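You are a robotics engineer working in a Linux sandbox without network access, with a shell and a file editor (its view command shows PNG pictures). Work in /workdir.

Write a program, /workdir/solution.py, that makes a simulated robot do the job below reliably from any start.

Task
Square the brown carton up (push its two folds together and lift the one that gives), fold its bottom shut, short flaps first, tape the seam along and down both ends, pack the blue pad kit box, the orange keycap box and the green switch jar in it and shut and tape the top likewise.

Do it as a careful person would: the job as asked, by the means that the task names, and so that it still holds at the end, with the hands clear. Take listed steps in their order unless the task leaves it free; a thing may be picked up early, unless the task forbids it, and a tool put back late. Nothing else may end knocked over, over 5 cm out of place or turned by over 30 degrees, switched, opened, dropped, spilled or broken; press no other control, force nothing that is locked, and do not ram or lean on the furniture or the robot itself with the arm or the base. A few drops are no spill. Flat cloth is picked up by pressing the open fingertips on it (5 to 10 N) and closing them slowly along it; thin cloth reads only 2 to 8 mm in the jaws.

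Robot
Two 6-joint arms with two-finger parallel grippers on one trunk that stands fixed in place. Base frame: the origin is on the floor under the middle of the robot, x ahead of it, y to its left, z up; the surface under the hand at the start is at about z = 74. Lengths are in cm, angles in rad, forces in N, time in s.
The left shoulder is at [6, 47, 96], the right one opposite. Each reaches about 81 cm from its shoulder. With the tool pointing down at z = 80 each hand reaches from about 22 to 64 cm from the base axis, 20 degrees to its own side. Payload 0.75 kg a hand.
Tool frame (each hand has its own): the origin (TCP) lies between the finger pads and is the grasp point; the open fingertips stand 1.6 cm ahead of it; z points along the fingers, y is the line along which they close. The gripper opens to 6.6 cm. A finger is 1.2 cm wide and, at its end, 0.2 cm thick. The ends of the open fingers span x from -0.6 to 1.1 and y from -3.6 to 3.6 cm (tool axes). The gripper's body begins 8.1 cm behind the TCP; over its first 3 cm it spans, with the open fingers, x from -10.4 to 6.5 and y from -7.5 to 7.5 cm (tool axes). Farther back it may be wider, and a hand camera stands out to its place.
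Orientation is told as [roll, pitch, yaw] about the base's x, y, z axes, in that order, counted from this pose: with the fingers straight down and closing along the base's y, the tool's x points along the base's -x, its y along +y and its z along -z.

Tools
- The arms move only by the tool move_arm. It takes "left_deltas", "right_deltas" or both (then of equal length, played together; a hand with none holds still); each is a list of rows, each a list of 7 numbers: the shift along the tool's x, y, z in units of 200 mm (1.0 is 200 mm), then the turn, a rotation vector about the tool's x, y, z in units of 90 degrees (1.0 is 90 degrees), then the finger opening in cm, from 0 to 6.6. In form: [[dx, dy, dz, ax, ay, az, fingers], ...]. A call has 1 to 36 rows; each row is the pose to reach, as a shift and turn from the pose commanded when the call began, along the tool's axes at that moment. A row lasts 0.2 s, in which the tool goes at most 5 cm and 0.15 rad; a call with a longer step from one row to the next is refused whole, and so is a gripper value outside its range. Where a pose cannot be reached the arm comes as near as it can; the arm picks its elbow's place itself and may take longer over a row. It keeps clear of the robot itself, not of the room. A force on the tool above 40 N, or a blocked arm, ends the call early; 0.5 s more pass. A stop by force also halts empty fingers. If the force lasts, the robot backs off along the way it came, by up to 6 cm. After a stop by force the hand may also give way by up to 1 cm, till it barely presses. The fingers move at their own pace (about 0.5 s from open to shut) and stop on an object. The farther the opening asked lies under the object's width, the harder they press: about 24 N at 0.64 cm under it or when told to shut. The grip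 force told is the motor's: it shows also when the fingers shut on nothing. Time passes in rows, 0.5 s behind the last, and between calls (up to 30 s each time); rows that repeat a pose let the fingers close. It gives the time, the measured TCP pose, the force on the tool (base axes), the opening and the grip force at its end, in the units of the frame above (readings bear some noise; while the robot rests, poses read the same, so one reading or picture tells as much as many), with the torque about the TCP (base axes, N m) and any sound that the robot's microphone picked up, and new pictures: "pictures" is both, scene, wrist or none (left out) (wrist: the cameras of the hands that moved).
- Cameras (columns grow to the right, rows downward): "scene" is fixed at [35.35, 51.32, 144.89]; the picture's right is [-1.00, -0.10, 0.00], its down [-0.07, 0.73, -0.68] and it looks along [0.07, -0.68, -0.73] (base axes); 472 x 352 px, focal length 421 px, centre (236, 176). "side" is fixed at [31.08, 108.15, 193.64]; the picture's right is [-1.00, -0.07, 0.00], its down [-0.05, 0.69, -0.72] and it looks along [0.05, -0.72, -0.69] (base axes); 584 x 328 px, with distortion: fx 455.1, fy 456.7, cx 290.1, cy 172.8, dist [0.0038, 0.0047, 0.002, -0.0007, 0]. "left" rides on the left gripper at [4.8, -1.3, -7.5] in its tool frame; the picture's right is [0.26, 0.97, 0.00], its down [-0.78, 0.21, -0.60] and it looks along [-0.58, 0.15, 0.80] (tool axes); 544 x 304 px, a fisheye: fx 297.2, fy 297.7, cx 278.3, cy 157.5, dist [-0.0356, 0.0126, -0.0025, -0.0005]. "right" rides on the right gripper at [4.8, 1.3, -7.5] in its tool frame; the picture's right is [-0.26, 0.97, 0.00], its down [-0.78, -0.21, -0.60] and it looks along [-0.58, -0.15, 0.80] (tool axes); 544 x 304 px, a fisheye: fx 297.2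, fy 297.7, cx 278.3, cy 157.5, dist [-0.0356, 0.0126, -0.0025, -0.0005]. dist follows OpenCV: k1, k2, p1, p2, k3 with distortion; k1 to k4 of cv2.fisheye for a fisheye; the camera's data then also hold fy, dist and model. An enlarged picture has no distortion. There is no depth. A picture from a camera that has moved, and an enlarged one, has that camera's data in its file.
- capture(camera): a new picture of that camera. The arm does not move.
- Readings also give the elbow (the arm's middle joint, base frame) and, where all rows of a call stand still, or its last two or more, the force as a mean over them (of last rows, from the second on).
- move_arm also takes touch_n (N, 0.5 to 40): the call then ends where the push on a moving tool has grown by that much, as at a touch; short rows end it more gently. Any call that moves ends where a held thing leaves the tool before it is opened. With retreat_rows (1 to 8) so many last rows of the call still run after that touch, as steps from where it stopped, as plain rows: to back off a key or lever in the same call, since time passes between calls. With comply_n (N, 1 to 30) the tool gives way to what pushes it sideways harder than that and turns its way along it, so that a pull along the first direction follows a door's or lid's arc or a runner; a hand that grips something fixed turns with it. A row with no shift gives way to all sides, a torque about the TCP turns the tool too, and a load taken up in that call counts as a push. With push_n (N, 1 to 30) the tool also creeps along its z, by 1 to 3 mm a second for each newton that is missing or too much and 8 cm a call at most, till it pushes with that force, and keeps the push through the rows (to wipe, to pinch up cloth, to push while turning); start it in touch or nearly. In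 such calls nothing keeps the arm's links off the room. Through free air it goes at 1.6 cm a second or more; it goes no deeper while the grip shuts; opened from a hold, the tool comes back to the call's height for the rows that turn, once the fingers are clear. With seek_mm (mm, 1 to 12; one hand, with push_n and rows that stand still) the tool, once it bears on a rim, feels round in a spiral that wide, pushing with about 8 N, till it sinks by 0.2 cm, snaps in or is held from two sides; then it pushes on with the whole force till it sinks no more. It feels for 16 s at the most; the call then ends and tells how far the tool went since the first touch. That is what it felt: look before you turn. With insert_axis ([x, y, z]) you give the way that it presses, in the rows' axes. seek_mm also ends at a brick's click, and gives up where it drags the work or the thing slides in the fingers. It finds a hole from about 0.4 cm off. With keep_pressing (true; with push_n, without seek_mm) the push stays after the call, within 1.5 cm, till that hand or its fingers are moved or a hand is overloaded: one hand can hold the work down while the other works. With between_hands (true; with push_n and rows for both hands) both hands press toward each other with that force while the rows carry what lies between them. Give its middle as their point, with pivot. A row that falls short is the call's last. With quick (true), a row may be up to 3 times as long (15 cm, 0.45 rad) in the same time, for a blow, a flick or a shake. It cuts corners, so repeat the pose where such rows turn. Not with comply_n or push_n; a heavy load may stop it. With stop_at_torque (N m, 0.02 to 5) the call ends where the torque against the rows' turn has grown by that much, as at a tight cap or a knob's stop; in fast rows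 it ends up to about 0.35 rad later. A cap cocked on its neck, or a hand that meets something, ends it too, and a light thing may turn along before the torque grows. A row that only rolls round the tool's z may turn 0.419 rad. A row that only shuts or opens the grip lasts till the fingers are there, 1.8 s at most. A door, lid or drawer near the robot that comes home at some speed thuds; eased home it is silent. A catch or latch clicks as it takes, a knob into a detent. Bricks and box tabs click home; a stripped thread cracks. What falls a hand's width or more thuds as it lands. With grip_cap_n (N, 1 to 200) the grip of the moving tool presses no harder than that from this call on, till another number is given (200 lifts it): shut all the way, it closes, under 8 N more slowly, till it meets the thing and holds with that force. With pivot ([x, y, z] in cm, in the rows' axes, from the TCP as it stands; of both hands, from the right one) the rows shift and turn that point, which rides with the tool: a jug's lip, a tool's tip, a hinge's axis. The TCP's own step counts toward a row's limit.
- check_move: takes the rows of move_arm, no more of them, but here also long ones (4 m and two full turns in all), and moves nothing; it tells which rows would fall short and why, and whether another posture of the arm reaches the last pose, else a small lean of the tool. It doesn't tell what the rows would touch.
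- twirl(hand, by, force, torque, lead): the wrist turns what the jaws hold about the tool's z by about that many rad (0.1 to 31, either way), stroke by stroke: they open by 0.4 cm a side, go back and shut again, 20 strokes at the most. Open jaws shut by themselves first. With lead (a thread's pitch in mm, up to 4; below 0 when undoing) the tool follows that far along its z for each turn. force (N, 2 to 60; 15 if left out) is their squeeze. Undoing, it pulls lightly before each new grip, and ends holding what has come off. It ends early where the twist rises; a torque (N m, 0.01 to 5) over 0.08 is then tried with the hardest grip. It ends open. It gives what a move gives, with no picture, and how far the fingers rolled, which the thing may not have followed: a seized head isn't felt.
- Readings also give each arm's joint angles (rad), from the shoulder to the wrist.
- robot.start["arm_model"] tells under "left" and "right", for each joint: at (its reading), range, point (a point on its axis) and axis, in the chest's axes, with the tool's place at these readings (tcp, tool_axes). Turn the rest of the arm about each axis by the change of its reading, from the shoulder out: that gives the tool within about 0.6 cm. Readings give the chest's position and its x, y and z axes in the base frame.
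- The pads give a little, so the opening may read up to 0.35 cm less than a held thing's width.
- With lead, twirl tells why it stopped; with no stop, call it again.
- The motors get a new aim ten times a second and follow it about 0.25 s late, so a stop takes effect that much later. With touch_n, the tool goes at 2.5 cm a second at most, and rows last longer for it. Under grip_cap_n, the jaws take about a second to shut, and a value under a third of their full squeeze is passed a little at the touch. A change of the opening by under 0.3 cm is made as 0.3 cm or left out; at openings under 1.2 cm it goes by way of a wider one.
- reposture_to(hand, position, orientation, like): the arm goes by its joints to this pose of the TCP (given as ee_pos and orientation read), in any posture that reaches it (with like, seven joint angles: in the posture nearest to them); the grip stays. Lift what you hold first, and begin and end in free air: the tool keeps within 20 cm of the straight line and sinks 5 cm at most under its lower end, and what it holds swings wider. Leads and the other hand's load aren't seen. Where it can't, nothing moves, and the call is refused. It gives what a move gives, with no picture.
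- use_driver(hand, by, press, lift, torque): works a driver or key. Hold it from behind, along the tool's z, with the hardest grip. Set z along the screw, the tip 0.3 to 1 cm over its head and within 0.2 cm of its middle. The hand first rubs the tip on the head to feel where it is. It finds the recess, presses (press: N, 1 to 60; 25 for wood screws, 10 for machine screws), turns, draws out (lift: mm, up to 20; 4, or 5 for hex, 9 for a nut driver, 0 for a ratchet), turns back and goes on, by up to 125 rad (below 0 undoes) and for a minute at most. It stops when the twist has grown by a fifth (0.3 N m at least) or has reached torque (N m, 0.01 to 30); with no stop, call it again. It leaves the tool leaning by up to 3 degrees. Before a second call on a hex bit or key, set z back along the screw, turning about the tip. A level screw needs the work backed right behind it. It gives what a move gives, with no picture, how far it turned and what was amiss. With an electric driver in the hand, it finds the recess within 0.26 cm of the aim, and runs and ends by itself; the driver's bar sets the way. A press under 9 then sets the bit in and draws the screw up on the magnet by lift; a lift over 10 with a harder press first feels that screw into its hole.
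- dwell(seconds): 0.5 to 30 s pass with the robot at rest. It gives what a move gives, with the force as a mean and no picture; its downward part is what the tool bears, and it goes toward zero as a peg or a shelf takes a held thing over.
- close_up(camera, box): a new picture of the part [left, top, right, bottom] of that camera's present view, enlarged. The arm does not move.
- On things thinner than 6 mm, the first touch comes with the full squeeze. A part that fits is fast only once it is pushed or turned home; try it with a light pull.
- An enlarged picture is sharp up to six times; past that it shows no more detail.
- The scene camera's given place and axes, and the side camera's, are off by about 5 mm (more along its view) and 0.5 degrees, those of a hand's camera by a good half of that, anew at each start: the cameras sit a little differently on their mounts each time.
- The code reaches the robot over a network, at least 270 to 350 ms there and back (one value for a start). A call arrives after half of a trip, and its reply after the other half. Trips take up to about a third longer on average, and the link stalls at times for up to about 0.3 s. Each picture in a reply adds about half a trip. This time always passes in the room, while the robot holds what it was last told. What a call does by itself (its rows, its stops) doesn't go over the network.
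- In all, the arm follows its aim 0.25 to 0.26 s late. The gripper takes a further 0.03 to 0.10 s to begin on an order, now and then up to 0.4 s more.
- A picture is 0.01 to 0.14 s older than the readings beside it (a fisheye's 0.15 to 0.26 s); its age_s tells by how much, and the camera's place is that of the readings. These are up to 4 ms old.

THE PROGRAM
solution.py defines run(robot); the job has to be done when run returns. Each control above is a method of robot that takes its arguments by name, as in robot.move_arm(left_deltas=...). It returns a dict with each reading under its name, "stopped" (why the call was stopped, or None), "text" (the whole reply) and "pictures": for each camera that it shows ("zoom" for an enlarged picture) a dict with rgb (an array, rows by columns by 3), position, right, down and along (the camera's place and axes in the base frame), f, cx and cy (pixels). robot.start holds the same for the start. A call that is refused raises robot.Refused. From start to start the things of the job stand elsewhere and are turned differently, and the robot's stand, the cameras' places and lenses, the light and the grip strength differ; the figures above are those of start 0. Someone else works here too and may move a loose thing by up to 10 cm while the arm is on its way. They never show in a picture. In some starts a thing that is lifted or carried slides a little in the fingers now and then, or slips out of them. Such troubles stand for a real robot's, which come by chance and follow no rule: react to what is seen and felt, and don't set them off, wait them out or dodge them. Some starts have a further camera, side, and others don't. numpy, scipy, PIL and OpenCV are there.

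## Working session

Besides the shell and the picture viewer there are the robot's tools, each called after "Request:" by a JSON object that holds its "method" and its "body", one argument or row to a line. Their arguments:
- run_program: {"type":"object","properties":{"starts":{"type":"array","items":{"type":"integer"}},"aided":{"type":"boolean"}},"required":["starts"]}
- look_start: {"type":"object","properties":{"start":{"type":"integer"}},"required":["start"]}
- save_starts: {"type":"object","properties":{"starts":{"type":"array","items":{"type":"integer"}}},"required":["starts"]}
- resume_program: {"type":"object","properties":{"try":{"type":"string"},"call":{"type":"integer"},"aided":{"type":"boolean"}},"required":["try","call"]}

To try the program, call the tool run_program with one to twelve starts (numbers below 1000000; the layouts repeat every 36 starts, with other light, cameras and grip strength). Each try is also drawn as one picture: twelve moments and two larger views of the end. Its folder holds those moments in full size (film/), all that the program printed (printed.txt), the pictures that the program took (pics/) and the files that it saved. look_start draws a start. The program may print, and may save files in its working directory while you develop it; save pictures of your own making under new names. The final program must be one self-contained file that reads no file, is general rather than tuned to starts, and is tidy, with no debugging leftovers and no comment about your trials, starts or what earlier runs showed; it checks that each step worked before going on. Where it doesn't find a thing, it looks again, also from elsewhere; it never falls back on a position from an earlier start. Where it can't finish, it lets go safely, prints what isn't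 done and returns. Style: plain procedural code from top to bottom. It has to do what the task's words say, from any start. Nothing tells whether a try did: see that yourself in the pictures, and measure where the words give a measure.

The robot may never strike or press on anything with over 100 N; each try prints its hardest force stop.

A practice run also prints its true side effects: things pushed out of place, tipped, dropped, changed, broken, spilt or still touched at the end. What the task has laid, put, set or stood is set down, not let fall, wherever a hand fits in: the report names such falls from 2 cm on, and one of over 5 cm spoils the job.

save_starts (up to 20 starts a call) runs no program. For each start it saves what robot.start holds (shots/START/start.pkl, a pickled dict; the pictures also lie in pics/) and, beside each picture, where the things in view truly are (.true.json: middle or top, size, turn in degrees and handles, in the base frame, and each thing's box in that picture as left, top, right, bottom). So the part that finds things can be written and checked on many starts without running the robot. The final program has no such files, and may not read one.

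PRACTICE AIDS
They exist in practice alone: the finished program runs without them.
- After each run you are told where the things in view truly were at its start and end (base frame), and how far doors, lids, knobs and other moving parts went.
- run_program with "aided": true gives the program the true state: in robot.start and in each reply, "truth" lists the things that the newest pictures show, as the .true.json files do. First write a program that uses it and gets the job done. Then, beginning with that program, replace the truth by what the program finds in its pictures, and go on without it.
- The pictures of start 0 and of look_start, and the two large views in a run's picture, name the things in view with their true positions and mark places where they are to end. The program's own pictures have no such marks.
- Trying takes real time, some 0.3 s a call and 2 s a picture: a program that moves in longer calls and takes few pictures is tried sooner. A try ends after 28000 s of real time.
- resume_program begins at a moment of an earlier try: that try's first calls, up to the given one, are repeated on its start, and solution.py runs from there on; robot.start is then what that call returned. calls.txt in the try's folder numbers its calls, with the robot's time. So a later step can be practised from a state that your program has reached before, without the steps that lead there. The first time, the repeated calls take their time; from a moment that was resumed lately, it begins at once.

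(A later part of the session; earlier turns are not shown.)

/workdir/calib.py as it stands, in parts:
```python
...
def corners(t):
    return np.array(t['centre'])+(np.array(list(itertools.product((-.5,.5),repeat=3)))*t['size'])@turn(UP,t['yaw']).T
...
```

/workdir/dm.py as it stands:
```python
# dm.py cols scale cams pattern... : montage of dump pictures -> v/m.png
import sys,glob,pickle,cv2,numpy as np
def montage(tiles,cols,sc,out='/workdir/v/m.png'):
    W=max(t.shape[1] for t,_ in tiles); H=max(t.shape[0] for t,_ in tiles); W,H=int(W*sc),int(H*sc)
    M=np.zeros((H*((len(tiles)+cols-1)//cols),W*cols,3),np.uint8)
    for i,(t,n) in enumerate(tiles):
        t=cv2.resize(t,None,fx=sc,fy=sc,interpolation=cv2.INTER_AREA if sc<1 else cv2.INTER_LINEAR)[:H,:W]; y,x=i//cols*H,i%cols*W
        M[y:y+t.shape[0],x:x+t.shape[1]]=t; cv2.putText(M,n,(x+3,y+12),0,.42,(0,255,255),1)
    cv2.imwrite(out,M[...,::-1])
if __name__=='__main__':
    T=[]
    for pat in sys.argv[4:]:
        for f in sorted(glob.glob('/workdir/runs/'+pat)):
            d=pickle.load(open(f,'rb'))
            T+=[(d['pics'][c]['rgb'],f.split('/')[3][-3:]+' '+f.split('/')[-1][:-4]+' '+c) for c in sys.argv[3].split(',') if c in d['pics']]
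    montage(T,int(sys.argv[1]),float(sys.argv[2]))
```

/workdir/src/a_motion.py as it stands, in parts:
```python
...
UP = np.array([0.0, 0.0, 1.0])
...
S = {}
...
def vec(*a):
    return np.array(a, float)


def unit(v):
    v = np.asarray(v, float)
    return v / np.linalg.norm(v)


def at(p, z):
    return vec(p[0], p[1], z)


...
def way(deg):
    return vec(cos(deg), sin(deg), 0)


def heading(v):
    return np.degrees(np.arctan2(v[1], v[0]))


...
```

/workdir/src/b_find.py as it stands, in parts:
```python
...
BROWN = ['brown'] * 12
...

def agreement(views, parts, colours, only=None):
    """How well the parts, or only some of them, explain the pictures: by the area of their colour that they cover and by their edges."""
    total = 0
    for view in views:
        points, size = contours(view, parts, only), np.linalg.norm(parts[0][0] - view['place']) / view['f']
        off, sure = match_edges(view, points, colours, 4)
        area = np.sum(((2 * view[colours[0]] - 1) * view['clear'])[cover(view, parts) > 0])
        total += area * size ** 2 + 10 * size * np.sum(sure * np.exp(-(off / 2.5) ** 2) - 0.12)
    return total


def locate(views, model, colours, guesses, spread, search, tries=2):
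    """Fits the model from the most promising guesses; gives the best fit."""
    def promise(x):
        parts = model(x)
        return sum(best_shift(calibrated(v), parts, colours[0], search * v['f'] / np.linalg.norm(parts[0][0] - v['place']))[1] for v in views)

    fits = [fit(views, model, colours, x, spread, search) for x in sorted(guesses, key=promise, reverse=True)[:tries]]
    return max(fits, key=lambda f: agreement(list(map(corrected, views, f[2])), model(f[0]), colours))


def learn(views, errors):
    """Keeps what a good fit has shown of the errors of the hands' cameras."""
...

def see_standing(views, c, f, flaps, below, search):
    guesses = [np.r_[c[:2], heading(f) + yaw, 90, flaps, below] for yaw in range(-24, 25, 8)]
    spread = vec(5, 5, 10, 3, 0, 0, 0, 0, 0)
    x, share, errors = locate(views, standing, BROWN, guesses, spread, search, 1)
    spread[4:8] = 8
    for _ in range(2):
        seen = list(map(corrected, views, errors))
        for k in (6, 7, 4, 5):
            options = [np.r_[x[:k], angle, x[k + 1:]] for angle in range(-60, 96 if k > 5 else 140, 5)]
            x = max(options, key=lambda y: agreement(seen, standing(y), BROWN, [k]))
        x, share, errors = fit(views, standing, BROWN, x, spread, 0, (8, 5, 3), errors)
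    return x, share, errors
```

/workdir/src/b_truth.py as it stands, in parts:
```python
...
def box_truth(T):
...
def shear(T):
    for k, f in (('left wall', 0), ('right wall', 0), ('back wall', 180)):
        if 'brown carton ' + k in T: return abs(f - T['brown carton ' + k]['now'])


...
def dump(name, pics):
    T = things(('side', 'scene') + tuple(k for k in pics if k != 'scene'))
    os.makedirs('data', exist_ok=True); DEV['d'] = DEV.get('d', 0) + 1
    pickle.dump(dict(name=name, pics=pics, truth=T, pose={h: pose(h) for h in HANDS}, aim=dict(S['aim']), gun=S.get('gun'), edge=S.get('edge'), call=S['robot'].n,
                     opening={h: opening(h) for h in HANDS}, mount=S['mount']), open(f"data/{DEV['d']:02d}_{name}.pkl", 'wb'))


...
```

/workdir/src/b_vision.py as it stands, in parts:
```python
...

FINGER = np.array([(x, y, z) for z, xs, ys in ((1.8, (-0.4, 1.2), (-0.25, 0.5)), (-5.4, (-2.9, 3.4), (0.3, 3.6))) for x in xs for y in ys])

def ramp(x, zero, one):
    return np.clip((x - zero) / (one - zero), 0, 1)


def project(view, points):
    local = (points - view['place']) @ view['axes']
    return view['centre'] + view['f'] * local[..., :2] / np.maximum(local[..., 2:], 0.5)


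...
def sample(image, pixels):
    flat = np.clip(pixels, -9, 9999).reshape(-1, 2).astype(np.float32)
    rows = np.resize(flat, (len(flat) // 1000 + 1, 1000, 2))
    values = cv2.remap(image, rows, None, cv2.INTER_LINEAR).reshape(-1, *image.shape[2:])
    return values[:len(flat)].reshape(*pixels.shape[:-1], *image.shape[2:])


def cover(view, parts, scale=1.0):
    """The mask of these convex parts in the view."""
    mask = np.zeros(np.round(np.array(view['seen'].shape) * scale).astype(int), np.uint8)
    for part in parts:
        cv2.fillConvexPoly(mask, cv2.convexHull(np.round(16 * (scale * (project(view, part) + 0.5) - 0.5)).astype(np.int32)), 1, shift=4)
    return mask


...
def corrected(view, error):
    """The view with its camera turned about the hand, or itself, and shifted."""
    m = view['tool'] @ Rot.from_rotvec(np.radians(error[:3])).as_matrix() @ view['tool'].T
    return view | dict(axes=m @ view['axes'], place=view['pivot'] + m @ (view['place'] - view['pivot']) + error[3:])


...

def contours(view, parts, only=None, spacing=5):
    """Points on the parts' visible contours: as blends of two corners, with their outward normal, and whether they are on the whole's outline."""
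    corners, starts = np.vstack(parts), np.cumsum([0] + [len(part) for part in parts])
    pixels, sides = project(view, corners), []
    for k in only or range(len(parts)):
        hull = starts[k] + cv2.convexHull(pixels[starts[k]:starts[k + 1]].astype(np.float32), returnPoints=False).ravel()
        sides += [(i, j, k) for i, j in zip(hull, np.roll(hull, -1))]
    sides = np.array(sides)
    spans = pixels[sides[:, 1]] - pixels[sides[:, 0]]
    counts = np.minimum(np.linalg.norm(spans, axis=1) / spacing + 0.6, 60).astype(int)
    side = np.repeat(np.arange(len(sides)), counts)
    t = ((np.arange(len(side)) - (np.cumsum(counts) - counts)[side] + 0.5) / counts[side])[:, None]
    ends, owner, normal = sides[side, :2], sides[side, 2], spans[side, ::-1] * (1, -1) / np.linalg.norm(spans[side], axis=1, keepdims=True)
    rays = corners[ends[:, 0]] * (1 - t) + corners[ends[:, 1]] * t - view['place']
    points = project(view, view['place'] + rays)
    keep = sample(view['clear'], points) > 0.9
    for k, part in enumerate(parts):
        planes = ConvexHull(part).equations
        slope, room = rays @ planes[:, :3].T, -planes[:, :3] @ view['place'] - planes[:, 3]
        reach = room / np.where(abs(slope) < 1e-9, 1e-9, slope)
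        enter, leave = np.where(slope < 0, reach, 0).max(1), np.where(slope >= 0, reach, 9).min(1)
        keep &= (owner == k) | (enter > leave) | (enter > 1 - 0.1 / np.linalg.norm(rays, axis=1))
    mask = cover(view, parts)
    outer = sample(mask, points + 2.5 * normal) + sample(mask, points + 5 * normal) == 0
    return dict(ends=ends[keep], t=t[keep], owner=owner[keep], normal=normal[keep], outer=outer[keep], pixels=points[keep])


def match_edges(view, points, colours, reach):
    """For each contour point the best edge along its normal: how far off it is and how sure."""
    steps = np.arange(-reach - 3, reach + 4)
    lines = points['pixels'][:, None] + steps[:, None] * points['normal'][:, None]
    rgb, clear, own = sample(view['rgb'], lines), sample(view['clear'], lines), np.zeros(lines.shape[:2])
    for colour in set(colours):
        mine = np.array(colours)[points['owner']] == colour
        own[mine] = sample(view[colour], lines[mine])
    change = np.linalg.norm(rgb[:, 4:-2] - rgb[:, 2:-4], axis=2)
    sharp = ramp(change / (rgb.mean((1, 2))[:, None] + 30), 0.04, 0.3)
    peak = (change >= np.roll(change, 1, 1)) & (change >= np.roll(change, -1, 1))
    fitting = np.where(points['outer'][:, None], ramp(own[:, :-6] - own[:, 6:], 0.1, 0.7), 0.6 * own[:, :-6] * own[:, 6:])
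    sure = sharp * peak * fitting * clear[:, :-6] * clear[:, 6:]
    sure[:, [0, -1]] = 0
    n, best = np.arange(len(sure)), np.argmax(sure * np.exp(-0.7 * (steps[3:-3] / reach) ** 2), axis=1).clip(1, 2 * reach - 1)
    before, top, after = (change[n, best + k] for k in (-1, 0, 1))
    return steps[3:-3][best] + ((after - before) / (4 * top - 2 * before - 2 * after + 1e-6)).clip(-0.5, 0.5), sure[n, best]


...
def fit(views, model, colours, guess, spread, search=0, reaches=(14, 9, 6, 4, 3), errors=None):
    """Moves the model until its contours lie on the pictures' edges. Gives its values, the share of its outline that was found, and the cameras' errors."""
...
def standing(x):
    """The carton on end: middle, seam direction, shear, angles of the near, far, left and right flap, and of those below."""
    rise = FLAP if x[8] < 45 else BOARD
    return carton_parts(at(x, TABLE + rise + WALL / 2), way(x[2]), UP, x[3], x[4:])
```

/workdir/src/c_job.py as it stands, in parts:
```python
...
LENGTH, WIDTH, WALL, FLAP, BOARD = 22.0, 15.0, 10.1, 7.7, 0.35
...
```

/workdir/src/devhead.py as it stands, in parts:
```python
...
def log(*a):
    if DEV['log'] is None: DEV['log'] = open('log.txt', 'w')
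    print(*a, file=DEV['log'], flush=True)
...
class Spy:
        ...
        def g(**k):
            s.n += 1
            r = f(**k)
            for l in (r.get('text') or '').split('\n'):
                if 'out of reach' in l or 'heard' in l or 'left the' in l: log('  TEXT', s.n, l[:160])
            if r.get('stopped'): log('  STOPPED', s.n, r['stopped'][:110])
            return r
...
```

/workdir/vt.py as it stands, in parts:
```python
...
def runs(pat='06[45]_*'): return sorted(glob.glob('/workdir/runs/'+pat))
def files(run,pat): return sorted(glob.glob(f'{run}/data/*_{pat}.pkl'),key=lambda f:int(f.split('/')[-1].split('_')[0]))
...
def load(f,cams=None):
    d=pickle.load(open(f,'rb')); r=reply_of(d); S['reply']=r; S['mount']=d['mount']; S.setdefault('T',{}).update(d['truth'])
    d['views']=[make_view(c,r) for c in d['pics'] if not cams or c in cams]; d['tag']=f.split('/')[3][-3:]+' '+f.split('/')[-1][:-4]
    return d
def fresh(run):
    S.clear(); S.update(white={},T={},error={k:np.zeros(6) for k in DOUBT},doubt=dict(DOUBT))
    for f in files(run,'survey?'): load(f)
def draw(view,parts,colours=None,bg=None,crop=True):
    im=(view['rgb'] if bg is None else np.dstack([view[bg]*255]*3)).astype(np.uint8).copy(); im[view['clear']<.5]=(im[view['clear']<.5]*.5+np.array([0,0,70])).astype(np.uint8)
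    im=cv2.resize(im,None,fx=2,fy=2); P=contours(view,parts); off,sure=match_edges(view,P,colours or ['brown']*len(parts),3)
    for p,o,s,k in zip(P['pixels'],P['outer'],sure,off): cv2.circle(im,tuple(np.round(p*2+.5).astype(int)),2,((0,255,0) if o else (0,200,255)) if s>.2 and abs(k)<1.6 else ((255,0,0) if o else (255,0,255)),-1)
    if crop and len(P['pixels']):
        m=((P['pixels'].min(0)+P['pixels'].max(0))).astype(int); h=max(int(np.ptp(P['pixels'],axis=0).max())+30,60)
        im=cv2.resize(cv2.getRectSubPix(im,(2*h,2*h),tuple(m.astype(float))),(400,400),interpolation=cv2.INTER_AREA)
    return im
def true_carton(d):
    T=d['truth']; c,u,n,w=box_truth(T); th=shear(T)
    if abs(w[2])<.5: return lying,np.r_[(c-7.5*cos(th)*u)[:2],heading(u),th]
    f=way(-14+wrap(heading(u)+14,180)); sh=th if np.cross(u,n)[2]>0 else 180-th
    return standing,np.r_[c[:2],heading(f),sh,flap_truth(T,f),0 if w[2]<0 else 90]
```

View /workdir/v/m.png

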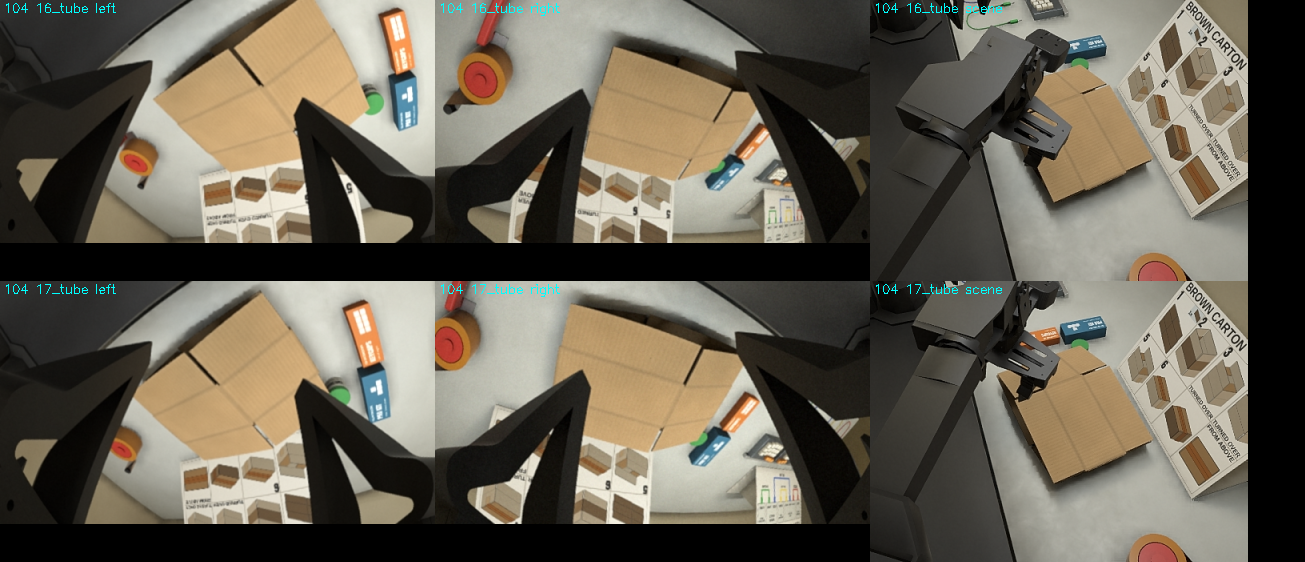

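```bash
cd /workdir; sed -i "s|    return steps\[3:-3\]\[best\] + ((after|    return steps[3:-3][best] + BLUR + ((after|" src/b_vision.py; sed -i "s|^FINGER = |BLUR = 0.5\nFINGER = |" src/b_vision.py; cat > t4.py <<'E'
import vt
from vt import *
fresh('/workdir/runs/065_start104'); d=load(files('/workdir/runs/065_start104','tube')[6]); print(box_truth(d['truth']),shear(d['truth']))
D=[]
for run in runs('06[045]_*')[1:]:
    fresh(run)
    for f in files(run,'tube')[1:2]+files(run,'open_bottom')[:1]+files(run,'open_top')[:1]:
        d=load(f); D.append(d)
for name,sc,wr in (('base',.3,.4),('nosc',5,.4),('nosc.2',5,.15),('w.2',.35,.2),('sc',.3,3)):
    R={}
    for d in D:
        try: m,tr=true_carton(d)
        except Exception: continue
        for v in d['views']: v['doubt']=np.full(6,sc) if v['name']=='scene' else vec(2.5,2.5,2.5,wr,wr,wr)
        sp=vec(8,8,12,10) if m is lying else vec(5,5,10,3,8,8,8,8,0)
        x,sh,E=vt.fit(d['views'],m,BROWN,tr,sp,4)
        R.setdefault(d['name'],[]).append(np.r_[(x-tr)[:4],sh])
    for k,v in R.items(): print(name,k,len(v),np.mean(v,0).round(2).tolist(),np.std(v,0).round(2)[:4].tolist(), np.array(v)[:,1] if k=='open_bottom' else '')
E
python3 t4.py
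```

```text
(array([40.1, -1.2, 79.3]), array([ 0.1, -1. , -0.2]), array([ 0. , -0.2,  1. ]), array([ 1. ,  0.1, -0. ])) 32.4
base tube 17 [0.31, -0.27, -0.03, 0.74, 0.86] [0.29, 0.45, 0.41, 0.54] 
base open_bottom 13 [0.06, -0.24, 0.0, -0.24, 0.86] [0.22, 0.47, 0.63, 0.38] [-0.6 -0.8  0.  -0.5 -0.6  0.  -0.9  0.2 -0.6  0.6  0.2 -0.4  0.3]
base open_top 8 [0.08, 0.1, 0.15, -0.12, 0.83] [0.23, 0.37, 0.56, 0.23] 
nosc tube 17 [0.35, -0.51, -0.46, 0.78, 0.86] [0.45, 0.54, 1.2, 0.82] 
nosc open_bottom 13 [-0.08, -0.3, -0.39, -0.24, 0.85] [0.32, 0.48, 1.09, 0.43] [-0.6 -0.8  0.3 -0.8 -0.6 -0.1 -0.8  0.1 -0.8  0.5  0.2 -0.6  0.1]
nosc open_top 8 [-0.0, -0.1, -0.17, -0.1, 0.83] [0.29, 0.43, 1.16, 0.23] 
nosc.2 tube 17 [0.23, -0.38, -0.28, 0.72, 0.87] [0.41, 0.54, 1.41, 0.74] 
nosc.2 open_bottom 13 [-0.03, -0.26, -0.31, -0.17, 0.83] [0.39, 0.52, 1.55, 0.51] [-0.4 -0.7  0.5 -0.9 -0.3 -0.6 -0.7  0.4 -0.9  0.6  0.2 -0.7  0. ]
nosc.2 open_top 8 [0.04, -0.09, -0.06, -0.09, 0.83] [0.29, 0.53, 1.44, 0.29] 
w.2 tube 17 [0.26, -0.33, -0.03, 0.75, 0.86] [0.28, 0.44, 0.49, 0.57] 
w.2 open_bottom 13 [0.05, -0.23, 0.05, -0.21, 0.85] [0.26, 0.45, 0.88, 0.53] [-0.4 -0.7  0.3 -0.6 -0.5 -0.2 -0.8  0.3 -0.7  0.6  0.2 -0.5  0.2]
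w.2 open_top 8 [0.09, 0.03, 0.14, -0.09, 0.83] [0.25, 0.42, 0.75, 0.26] 
sc tube 17 [0.25, -0.08, -0.08, 0.5, 0.87] [0.56, 0.63, 0.37, 0.57] 
sc open_bottom 13 [0.27, -0.17, -0.23, -0.21, 0.86] [0.35, 0.58, 0.74, 0.22] [-0.5 -0.8  0.2 -0.5 -0.7 -0.2 -1.1  0.2 -0.6  0.9  0.4  0.4  0.2]
sc open_top 8 [0.2, 0.46, -0.04, -0.05, 0.82] [0.39, 0.36, 0.44, 0.18] 
```

```bash
cd /workdir; cat > t5.py <<'E'
from vt import *
from multiprocessing import Pool
def work(run):
    fresh(run); out=[]
    for f in files(run,'tube')[:2]:
        d=load(f); m,tr=true_carton(d); x,sh,E=fit(d['views'],m,BROWN,tr,vec(8,8,12,10),4); learn(d['views'],E)
    for f in sorted(files(run,'*_bottom')+files(run,'*_top')):
        d=load(f); V=d['views']
        try: m,tr=true_carton(d)
        except Exception: continue
        if m is lying: continue
        t=time.time(); n=d['name'].split('_')[0]
        fl={'open':(0,0,0,0),'shorts':(90,90,0,0) if tr[8]<45 else (85,85,-30,-30),'longs':(90,90,50,50),'taped':(90,90,90,90),'spread':(0,0,-30,-30)}[n]
        x,sh,E=see_standing(V,tr[:2]+vec(1.5,-1.5),way(tr[2]+5),fl,tr[8],7)
        if sh>.5: learn(V,E)
        out.append((d['tag'],n,tr,x,sh,time.time()-t))
    return out
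with Pool(2) as p: R=sum(p.map(work,runs(sys.argv[1])),[])
for tag,n,tr,x,sh,t in R:
    e=x-tr; cmp=e[4:8].copy()
    if n in('longs','taped'): cmp[:2]=0
    if abs(cmp).max()>6 or sh<.6 or abs(e[:2]).max()>1: print(tag,tr[3:8].round(),'err',e[:8],'%.2f'%sh)
E=np.array([r[3]-r[2] for r in R]); print(len(R),'median',np.median(E,0),'sd',E.std(0),np.mean([r[5] for r in R]))
E
time python3 t5.py '06[045]_*'
```

```text
100 13_open_bottom [91. -1.  1.  1. -0.] err [ -0.1  -0.6  -0.3  -0.  134.4   0.2   0.4   0. ] 0.82
108 16_open_bottom [84.  0.  0.  0. -2.] err [ 0.6 -1.   0.5 -0.6 -3.8  0.3  0.2 -0.1] 0.86
109 19_open_bottom [78.  0.  0.  0. -1.] err [  0.2  -0.1 -10.8  11.    0.8   1.2  -9.9  -7.5] 0.37
100 16_open_bottom [90.  0.  0.  1. -1.] err [ -0.1  -0.6  -0.3  -0.1 121.7   0.6   0.4   0.3] 0.89
100 17_open_bottom [87.  0.  0.  1. -1.] err [ -0.2  -0.5  -0.1   0.1 112.5  -0.1  -0.1   0.3] 0.88
100 20_longs_bottom [88. 91. 90.  9. 49.] err [  0.5   1.3 -13.9   7.6  38.5  -1.1  14.1  -7.5] 0.30
100 21_longs_bottom [87. 91. 90.  9. 49.] err [ 0.5 -0.4  1.2  1.3 -0.9  4.3  0.3  0.4] 0.51
101 30_taped_bottom [89. 90. 90. 90. 90.] err [  0.6  -0.5   0.1  -0.1  -6.2  -7.8  -9.2 -22.4] 0.77
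101 33_spread_top [ 91.   0.  -0. -32. -32.] err [  0.4  -0.4   0.4  -0.2  -1.8   1.2   0.3 -13.2] 0.81
103 41_spread_top [ 93.  -0.   0. -26. -27.] err [ 0.1 -0.1 -0.2  0.  79.4  0.6  1.1  0.2] 0.83
103 47_spread_top [ 93.  -0.   0. -26. -27.] err [ 0.  -0.2 -0.1 -0.1 85.1  0.5  1.   0.8] 0.83
108 22_shorts_bottom [87. 94. 86. -0. -1.] err [  0.6  -0.8   0.4  -0.2 -88.4  -1.3   0.9  -1.9] 0.87
108 23_shorts_bottom [88. 94. 86. -0. -1.] err [  0.6  -0.9   0.6  -0.3 -86.3  -1.3   0.7  -1.7] 0.86
108 24_shorts_bottom [88. 94. 86. -0. -1.] err [  0.5  -0.8   0.3  -0.3 -86.4  -1.3   0.8  -1.7] 0.86
108 25_longs_bottom [91. 94. 88. 51. 48.] err [ 0.4 -1.  -0.3 -0.6  2.8  7.   1.7 -0. ] 0.78
108 37_taped_bottom [90.  1.  1.  1.  1.] err [ 0.8 -0.2 -0.3 -0.1 -8.3 86.3  0.7 93.1] 0.23
109 34_taped_bottom [90. 91. 90. 90. 90.] err [ -0.1   0.    0.6  -0.6  -8.3  -5.3   4.7 -11.3] 0.76
100 18_open_bottom [90.  0.  0.  1.  0.] err [ -0.1  -0.7  -0.2  -0.2 124.4   0.2   0.3   0. ] 0.84
100 19_open_bottom [87.  0.  0.  1. -0.] err [ -0.2  -0.5  -0.4   0.1 112.6  -0.1  -0.2  -0.1] 0.85
100 33_taped_bottom [87. 91. 90. 90. 90.] err [ -0.3  -0.5  -0.5   0.3  -8.5  -5.5   4.5 -22.9] 0.74
106 37_taped_bottom [90. 92. 91. 90. 90.] err [-0.   0.1  0.1 -0.  -8.7 -6.2  8.1  6.2] 0.83
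127 36_taped_bottom [87. 90. 91. 90. 89.] err [  0.4   0.5  -0.8   0.2  -6.1 -10.4  -2.3 -20.2] 0.69
127 45_spread_top [ 93.   1.  -1. -33. -12.] err [ -1.9   0.8  -7.3  -3.8 -20.6   2.3   8.2  -3.7] 0.28
117 median [ 0.  -0.2  0.2 -0.1 -1.   0.3  0.6 -0.1  0. ] sd [ 0.4  0.5  1.8  1.3 34.   9.9  2.4  9.6  0. ] 7.641759032877083
real	9m12.626s
user	16m33.338s
sys	0m5.275s
```

```bash
cd /workdir; cat > t6.py <<'E'
from vt import *
T=[]
for a in sys.argv[1:]:
    run,name=a.split(':'); run='/workdir/runs/'+run; fresh(run)
    d=load(glob.glob(f'{run}/data/{name}*.pkl')[0]); m,tr=true_carton(d); V=d['views']
    x,sh,E=fit(V,m,BROWN,tr,vec(3,3,5,3,3,3,3,3,0),4)
    T+=[(draw(corrected(v,e),m(x)),d['tag']+' %.2f'%sh) for v,e in zip(V,E)]
montage(T,3,1)
E
python3 t6.py 064_start100:16 064_start108:22 060_start109:19
```

```text
(no output)
```

View /workdir/v/m.png

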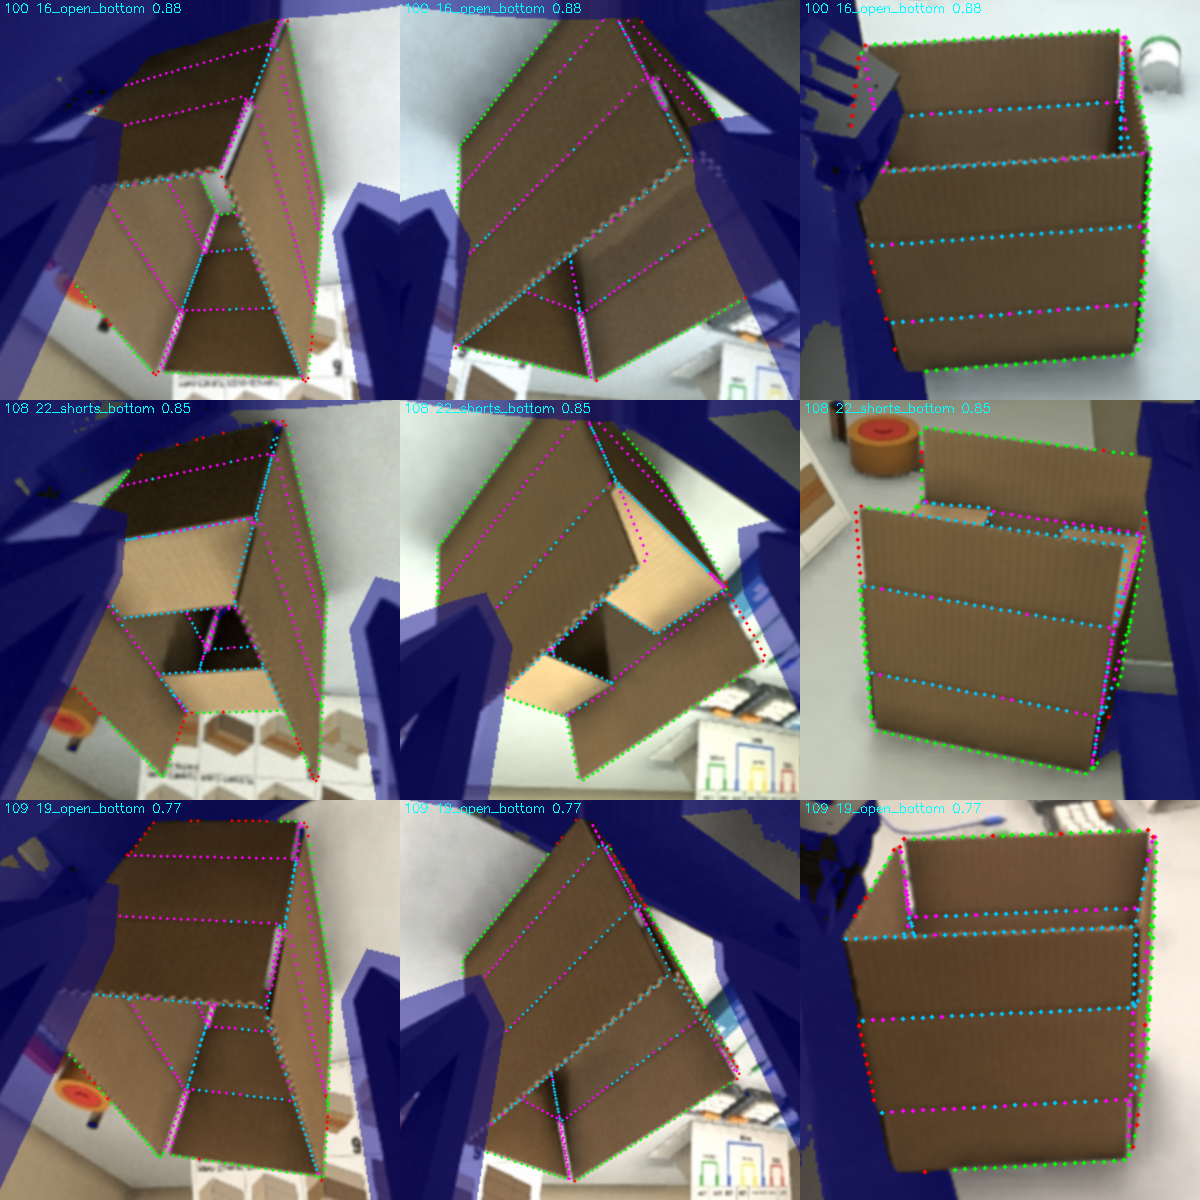

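```bash
cd /workdir; python3 - <<'E'
s=open('src/b_vision.py').read()
old=s[s.index("    rays = corners[ends[:, 0]] * (1 - t)"):s.index("    mask = cover(view, parts)\n    outer")]
new='''    spots = corners[ends[:, 0]] * (1 - t) + corners[ends[:, 1]] * t
    points = project(view, spots)
    keep = (sample(view['clear'], points) > 0.9) & ~hidden(view, spots, parts, owner)
'''
s=s.replace(old,new)
s=s.replace('''def contours(''','''def hidden(view, points, parts, owner=-1):
    """Which points lie behind a part other than their own."""
    rays, behind = points - view['place'], False
    for k, part in enumerate(parts):
        planes = ConvexHull(part).equations
        slope, room = rays @ planes[:, :3].T, -planes[:, :3] @ view['place'] - planes[:, 3]
        reach = room / np.where(abs(slope) < 1e-9, 1e-9, slope)
        enter, leave = np.where(slope < 0, reach, 0).max(-1), np.where(slope >= 0, reach, 9).min(-1)
        behind |= (owner != k) & (enter < leave) & (enter < 1 - 0.1 / np.linalg.norm(rays, axis=-1))
    return behind


def contours(''')
s=s.replace("def contours(view, parts, only=None, spacing=5):","def contours(view, parts, spacing=5):").replace("for k in only or range(len(parts)):","for k in range(len(parts)):")
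open('src/b_vision.py','w').write(s)
E
cat > t7.py <<'E'
# cache: fitted truth + errors for standing dumps
from vt import *
from multiprocessing import Pool
def work(run):
    fresh(run); out=[]
    for f in files(run,'tube')[:2]:
        d=load(f); m,tr=true_carton(d); x,sh,E=fit(d['views'],m,BROWN,tr,vec(8,8,12,10),4); learn(d['views'],E)
    for f in sorted(files(run,'*_bottom')+files(run,'*_top')):
        d=load(f); V=d['views']
        try: m,tr=true_carton(d)
        except Exception: continue
        if m is lying: continue
        x,sh,E=fit(V,m,BROWN,tr,vec(2,2,3,2,2,2,2,2,0),3)
        if sh>.6: learn(V,E)
        out.append(dict(f=f,tr=tr,x=x,sh=sh,E=E,white=dict(S['white']),error=dict(S['error']),doubt=dict(S['doubt'])))
    return out
with Pool(2) as p: R=sum(p.map(work,runs('06[045]_*')),[])
pickle.dump(R,open('/tmp/standing.pkl','wb')); print([(r['f'][14:],round(r['sh'],2)) for r in R if r['sh']<.65])
rows=[]
for r in R[::2]:
    S.update(white=r['white'],error=r['error'],doubt=r['doubt']); d=load(r['f']); P=standing(r['x'])
    for v,e in zip(d['views'],r['E']):
        v=corrected(v,e)
        for k in range(4,8):
            b=P[k]; g=np.array([b[0]+i*(b[4]-b[0])+j*(b[2]-b[0]) for i in np.linspace(.1,.9,7) for j in (.3,.55,.8)])
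            ok=~hidden(v,g,P,k)&(sample(v['clear'],project(v,g))>.9); n=unit(b[1]-b[0]); n*=np.sign(n@(v['place']-b[0]))
            if ok.sum()>6 and r['sh']>.65: rows.append((n[2],np.median(sample(v['light'],project(v,g[ok]))),k,v['name']=='scene'))
rows=np.array(rows)
for lo in np.arange(-1,1,.2):
    m=(rows[:,0]>lo)&(rows[:,0]<=lo+.2)
    if m.sum(): print(round(lo,1),m.sum(),np.percentile(rows[m,1],[0,5,25,50,75,95,100]).round(2).tolist())
E
export OMP_NUM_THREADS=1 OPENBLAS_NUM_THREADS=1; time python3 t7.py
```

```text
[('064_start108/data/37_taped_bottom.pkl', np.float64(0.3)), ('065_start127/data/45_spread_top.pkl', np.float64(0.19))]
-0.8 12 [-2.18, -2.09, -1.81, -1.67, -1.64, -1.45, -1.31]
-0.6 12 [-1.56, -1.42, -1.29, -1.04, -0.82, -0.43, -0.25]
-0.4 3 [-1.08, -1.08, -1.06, -1.03, -1.03, -1.03, -1.03]
-0.2 213 [-1.93, -1.67, -1.36, -1.12, -0.92, -0.69, -0.21]
-0.0 109 [-1.73, -1.11, -0.89, -0.77, -0.69, -0.6, -0.49]
0.2 15 [-0.68, -0.68, -0.65, -0.63, -0.46, -0.42, -0.42]
0.4 75 [-0.64, -0.55, -0.42, -0.37, -0.31, -0.11, 0.01]
0.6 57 [-1.39, -0.56, -0.38, -0.33, -0.24, -0.12, 0.09]
0.8 105 [-1.2, -1.07, -0.35, -0.25, -0.17, 0.0, 0.17]
real	1m25.897s
user	2m27.179s
sys	0m1.495s
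```

```bash
cd /workdir; python3 - <<'E'
s=open('src/b_find.py').read()
old=s[s.index("def agreement("):s.index("def locate(")]
new='''def agreement(views, parts, colours):
    """How well the parts explain the pictures: by the area of their colour that they cover and by their edges."""
    total = 0
    for view in views:
        size = np.linalg.norm(parts[0][0] - view['place']) / view['f']
        off, sure = match_edges(view, contours(view, parts), colours, 4)
        area = np.sum(((2 * view[colours[0]] - 1) * view['clear'])[cover(view, parts) > 0])
        total += area * size ** 2 + 10 * size * np.sum(sure * np.exp(-(off / 2.5) ** 2) - 0.12)
    return total


'''
s=s.replace(old,new)
s=s[:s.index("def see_standing(")]+'''def flap_angle(views, x, k):
    """The angle at which flap k best explains the pictures: by its free edge, by its outline, and by being bright where it faces up."""
    angles = np.arange(-60, 140 if k < 6 else 96, 3.0)
    others = [part for i, part in enumerate(standing(x)) if i != k and not (k > 5 and i in (4, 5) and x[i] > 60)]
    flaps = np.array([standing(np.r_[x[:k], angle, x[k + 1:]])[k] for angle in angles])[:, :, None, None]
    hinge, side, length, thick = flaps[:, 0], *(flaps[:, i] - flaps[:, 0] for i in (4, 2, 1))
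    grid = hinge + thick / 2 + np.linspace(0.06, 0.94, 12)[:, None, None] * side + vec(0.15, 0.35, 0.55, 0.75, 0.9, 1)[:, None] * length
    score = np.zeros(len(angles))
    for view in views:
        pixels, rays = project(view, grid), grid - view['place']
        seen = (sample(view['clear'], pixels) > 0.9) & ~hidden(view, grid, others)
        facing = np.sum(thick * rays, -1) / np.linalg.norm(rays, axis=-1) / BOARD
        brown, lit = sample(view['brown'], pixels), ramp(sample(view['light'], pixels), -0.75, -0.45)
        shade = abs(lit - ramp(-np.sign(facing) * thick[..., 2] / BOARD, 0.1, 0.45))
        face = np.where(sample(cover(view, others), pixels), 0.4 * (brown - 1), 2 * brown - 1) - 0.6 * shade * brown
        across = (pixels[:, -1, -1] - pixels[:, 0, -1])[:, None, None, ::-1] * (1, -1)
        line = np.log(sample(view['rgb'], pixels[:, :, -1:] + across / np.linalg.norm(across, axis=-1, keepdims=True) * np.arange(-3, 4)[:, None]) + 8)
        step = np.linalg.norm(line[:, :, 2:] - line[:, :, :-2], axis=-1) * vec(0.6, 0.9, 1, 0.9, 0.6)
        score += np.sum((face * seen * abs(facing))[..., :-1], (1, 2)) * 0.4 + np.sum((ramp(step.max(-1), 0.04, 0.3) - 0.35) * seen[..., -1], 1)
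    return angles[score.argmax()]


def see_standing(views, c, f, flaps, below, search):
    guesses = [np.r_[c[:2], heading(f) + yaw, 90 + shear, flaps, below] for yaw in range(-21, 22, 7) for shear in (0, -9)]
    x, share, errors = locate(views, standing, BROWN, guesses, vec(5, 5, 10, 5, 4, 4, 4, 4, 0), search, 1)
    for _ in range(3):
        before = x.copy()
        for k in (6, 7, 4, 5):
            x[k] = flap_angle(list(map(corrected, views, errors)), x, k)
        changed = abs(x - before).max() > 8
        x, share, errors = fit(views, standing, BROWN, x, vec(5, 5, 10, 5, 2, 2, 2, 2, 0), 0, (14, 9, 6, 4, 3) if changed or share < 0.6 else (4, 3), errors)
        if not changed:
            break
    return x, share, errors
'''
open('src/b_find.py','w').write(s)
E
cat > t8.py <<'E'
from vt import *
from multiprocessing import Pool
R=pickle.load(open('/tmp/standing.pkl','rb'))
def work(r):
    S.update(white=r['white'],error=r['error'],doubt=r['doubt']); d=load(r['f']); V=list(map(corrected,d['views'],r['E']))
    t=time.time(); a=vec(*[flap_angle(V,r['x'],k) for k in (4,5,6,7)]); return d['tag'],r['tr'][4:8],a,time.time()-t
with Pool(2) as p: O=p.map(work,[r for r in R if r['sh']>.6])
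for tag,tr,a,t in O:
    e=a-tr
    if tr[2:].max()>70: e[:2]=0
    if abs(e).max()>5: print(tag,tr,a)
print(len(O),np.mean([o[3] for o in O]))
E
export OMP_NUM_THREADS=1 OPENBLAS_NUM_THREADS=1; time python3 t8.py
```

```text
100 21_longs_bottom [91.3 90.3  9.1 49.2] [87. 84.  9. 51.]
101 18_longs_bottom [90.3 87.4 47.5 49.7] [-27.  87.  48.  51.]
101 30_taped_bottom [90.3 89.9 90.2 90.2] [-18.  87.  75.  69.]
101 53_longs_top [87.3 87.8 44.  51.8] [-15.  84.  42.  51.]
101 54_longs_top [87.4 87.8 45.1 52.2] [-15.  84.  42.  51.]
103 21_longs_bottom [96.6 96.3 49.8 50.2] [-18.  42.  48.  51.]
103 33_taped_bottom [90.  90.  90.3 90.2] [-33.  45.  87.  39.]
103 55_longs_top [88.3 88.4 47.9 51.8] [-6. 87. 45. 51.]
108 25_longs_bottom [94.  87.8 50.9 48.5] [-15.  30.  48.  48.]
109 22_longs_bottom [91.2 86.9 49.8 48.2] [-9. 87. 51. 45.]
109 34_taped_bottom [91.1 90.  90.3 90.3] [-27.  90.  75.  66.]
109 57_longs_top [87.2 86.9 48.1 51.6] [-9. 84. 48. 51.]
100 21_longs_bottom [91.  92.8 48.4 50.8] [12. 90. 48. 48.]
100 33_taped_bottom [91.  90.1 90.3 90.3] [90. 90. 75. 69.]
105 23_longs_bottom [88.7 87.5 51.5 50.6] [-27.  84.  48.  48.]
105 56_shorts_top [ 78.1  81.8 -14.8 -20.3] [ 72.  81. -15. -21.]
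105 58_longs_top [88.8 88.7 51.3 52.9] [-3. 87. 48. 51.]
106 22_open_bottom [ 0.2  0.4  0.2 -1.2] [ 0. -6.  3.  0.]
106 25_longs_bottom [92.1 88.  50.8 50. ] [138.  54.  48.  48.]
106 37_taped_bottom [92.  90.7 90.4 90.4] [-36.  51.  51.  69.]
106 59_longs_top [87.2 87.1 49.6 52.5] [-33.  81.  48.  51.]
110 23_longs_bottom [91.  89.4 49.5 50.4] [-30.  42.  48.  48.]
110 35_taped_bottom [91.  89.9 90.2 90.2] [-33.  45.  75.  66.]
110 58_longs_top [87.9 88.3 45.8 53.2] [-18.  48.  42.  51.]
110 70_taped_top [89.9 89.9 90.2 90.2] [-30.  42.  69.  66.]
127 24_longs_bottom [90.  91.  45.7 50.8] [ 0. 87. 45. 48.]
127 36_taped_bottom [90.  90.9 90.2 88.7] [90. 90. 51. 69.]
115 0.37556390555008595
real	0m34.273s
user	1m1.348s
sys	0m2.523s
```

```bash
cd /workdir; ls runs/06*/data/*taped* runs/06*/data/*far_wall* | wc -l; python3 - <<'E'
from vt import *
T=[]
for run in ('064_start101','064_start103','065_start100','065_start105','065_start106','065_start110','065_start127'):
    run='/workdir/runs/'+run
    for f,g in zip(files(run,'far_wall'),files(run,'taped_*')):
        d=pickle.load(open(g,'rb')); e=pickle.load(open(f,'rb')); n=g[19:27]+g.split('/')[-1][:-4]
        if len(T)<24: T+=[(d['pics']['left']['rgb'][:,100:480],n),(d['pics']['right']['rgb'][:,70:450],n),(e['pics']['right']['rgb'][:,80:460],'far')]
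montage(T,6,.62)
E
```

```text
25
```

View /workdir/v/m.png

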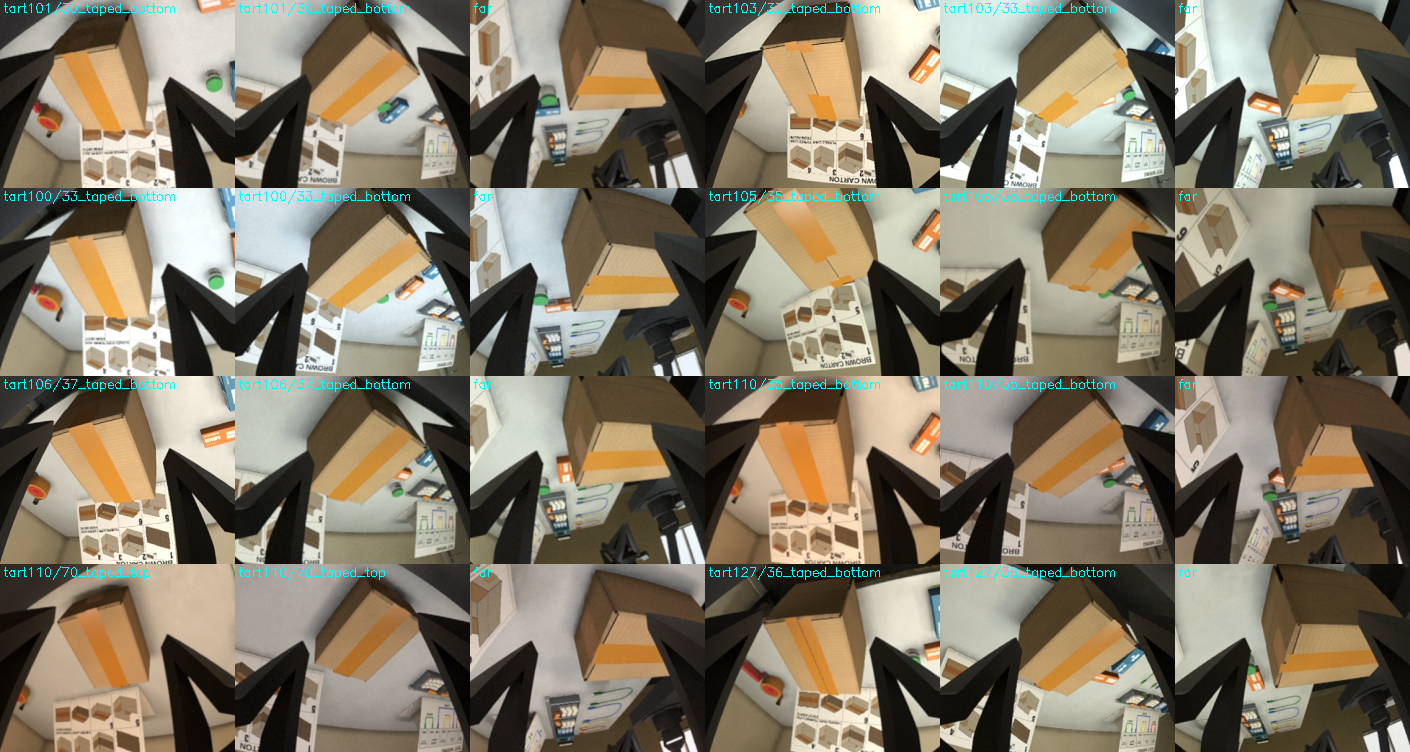

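```bash
cd /workdir; cat > t9.py <<'E'
from vt import *
R=pickle.load(open('/tmp/standing.pkl','rb'))
np.set_printoptions(precision=2)
for r in R:
    if 'taped' not in r['f'] or r['sh']<.6: continue
    S.update(white=r['white'],error=r['error'],doubt=r['doubt']); d=load(r['f']); k=int(r['f'].split('/')[-1][:2])
    V=d['views']+load(glob.glob(r['f'].rsplit('/',1)[0]+'/%02d_far*'%(k-1))[0])['views']
    x,sh,E=fit(V,standing,BROWN,r['x'],vec(2,2,3,2,0,0,0,0,0),3); V=list(map(corrected,V,E)); P=standing(x)
    f=way(x[2]); l=np.cross(UP,f); top=max(p[:,2].max() for p in P); c=at(x,top)
    print(d['tag'],round(sh,2))
    for name,pts in (('top',[c+a*f for a in np.arange(-10,10.1,2)]),('far',[c+11.4*f-h*UP for h in range(1,8)]),('near',[c-11.4*f-h*UP for h in range(1,8)])):
        for i,v in enumerate(V):
            g=np.array(pts)[:,None]+vec(-5,-4.5,-4,-1.6,-1.2,-.8,.8,1.2,1.6,4,4.5,5)[:,None]*l
            px=project(v,g); ok=(sample(v['clear'],px)>.9)&~hidden(v,g,P); t=sample(cv2.blur(v['a']+v['b'],(3,3)),px)
            con=np.minimum(t[:,3:6].mean(1),t[:,6:9].mean(1))-np.r_['1',t[:,:3],t[:,9:]].mean(1)
            if ok.all(1).any() and (name!='top' or i<2): print('  ',name,i,' '.join('%3d'%(100*a) if o else '  .' for a,o in zip(con,ok.all(1))))
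E
python3 t9.py
```

```text
101 30_taped_bottom 0.81
   top 0   .  67  74  77  81  82  83  84  87  86  62
   top 1  49  59  67  72  76  79  80  82  82   .   .
   far 3  -1  -3  -5  -5  -4  -2   0
   near 0   .   .   .   .   . -17  -6
   near 1  12 -23 -52 -53 -50 -49 -37
103 33_taped_bottom 0.83
   top 0   2   0  -1   0  -1  -1  73  86  87  86  73
   top 1   .  -1   0   0  -1  -1  34  81  82  82  85
109 34_taped_bottom 0.72
   top 0  35  50  62  70  75  79  80  83  84  84  92
   top 1  42  50  58  66  70  72  72  72  75  72   .
   far 3  14  -3  -4  -6  -3  -6   0
   near 0   .  48  43  37  34   5  -4
   near 1  -1  -2   0   5  10  15  16
100 33_taped_bottom 0.73
   top 0   .  60  68  73  76  78  80  81  81  83  57
   top 1   .  49  59  66  70  74  76  78  79  80  84
105 35_taped_bottom 0.71
   top 0   . -15  -1  24  46  61  70  -1   0   0   .
   top 1   .   .   .   .   .   .  74   0   0   0  67
106 37_taped_bottom 0.8
   top 0   .  55  66  73  77  80  83  84  85  86  97
   top 1  47  56  63  71  75  78  79  81  83  82  88
   far 3   1  -9 -10  -9  -7  -4   0
   near 0   .   .   .  44  41  12   1
   near 1   .   .   . -26 -26  -8   4
   near 2 105  91 103  92 101  31   0
110 35_taped_bottom 0.83
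   top 0  47  61  70  76  81  83  86  86  87  88  84
   top 1   .  63  71  74  77  80  82  83  85  84  87
110 70_taped_top 0.81
   top 0  14  30  49  61  70  77  81  84  85  87  95
   top 1  22  36  49  61  67  73  78  80  83  82  90
127 36_taped_bottom 0.75
   top 0  46  57  66  72  76  79  82  83  84  84  86
   top 1  15  32  47  58  67  72  76  77  78  82 100
   near 0   1   .   .   .   .   .   .
```

```bash
cd /workdir; cat > t9b.py <<'E'
from vt import *
R=pickle.load(open('/tmp/standing.pkl','rb')); T=[]
for r in R:
    if 'taped' not in r['f'] or r['sh']<.6 or len(T)>=6: continue
    S.update(white=r['white'],error=r['error'],doubt=r['doubt']); d=load(r['f']); k=int(r['f'].split('/')[-1][:2])
    V=d['views']+load(glob.glob(r['f'].rsplit('/',1)[0]+'/%02d_far*'%(k-1))[0])['views']
    x,sh,E=fit(V,standing,BROWN,r['x'],vec(2,2,3,2,0,0,0,0,0),3); V=list(map(corrected,V,E)); P=standing(x)
    v=V[3]; v['rgb']=np.clip(v['rgb']*1.6,0,255); print(E[3],S['error']['right'])
    T+=[(draw(v,P),d['tag'])]
montage(T,3,1)
E
python3 t9b.py
```

```text
[ 0.4  0.  -3.   0.4 -0.3  0.8] [-0.  -0.2 -2.9 -0.   0.   0. ]
[-0.3  2.   1.6 -0.  -0.   0.1] [1.8 0.8 1.3 0.  0.  0. ]
[-0.3 -1.3 -1.1  0.1  0.6  0.7] [-2.4 -0.5 -1.8 -0.   0.   0. ]
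[ 0.2  2.7 -2.  -0.1 -0.3 -0.3] [ 3.   0.  -2.8  0.   0.  -0. ]
[ 1.8 -0.3  0.   0.1 -0.1 -0.2] [ 0.4 -1.6 -0.   0.   0.   0. ]
[-0.7 -0.7  1.   0.1  0.4  0.3] [-1.2  0.1  0.7  0.   0.   0. ]
```

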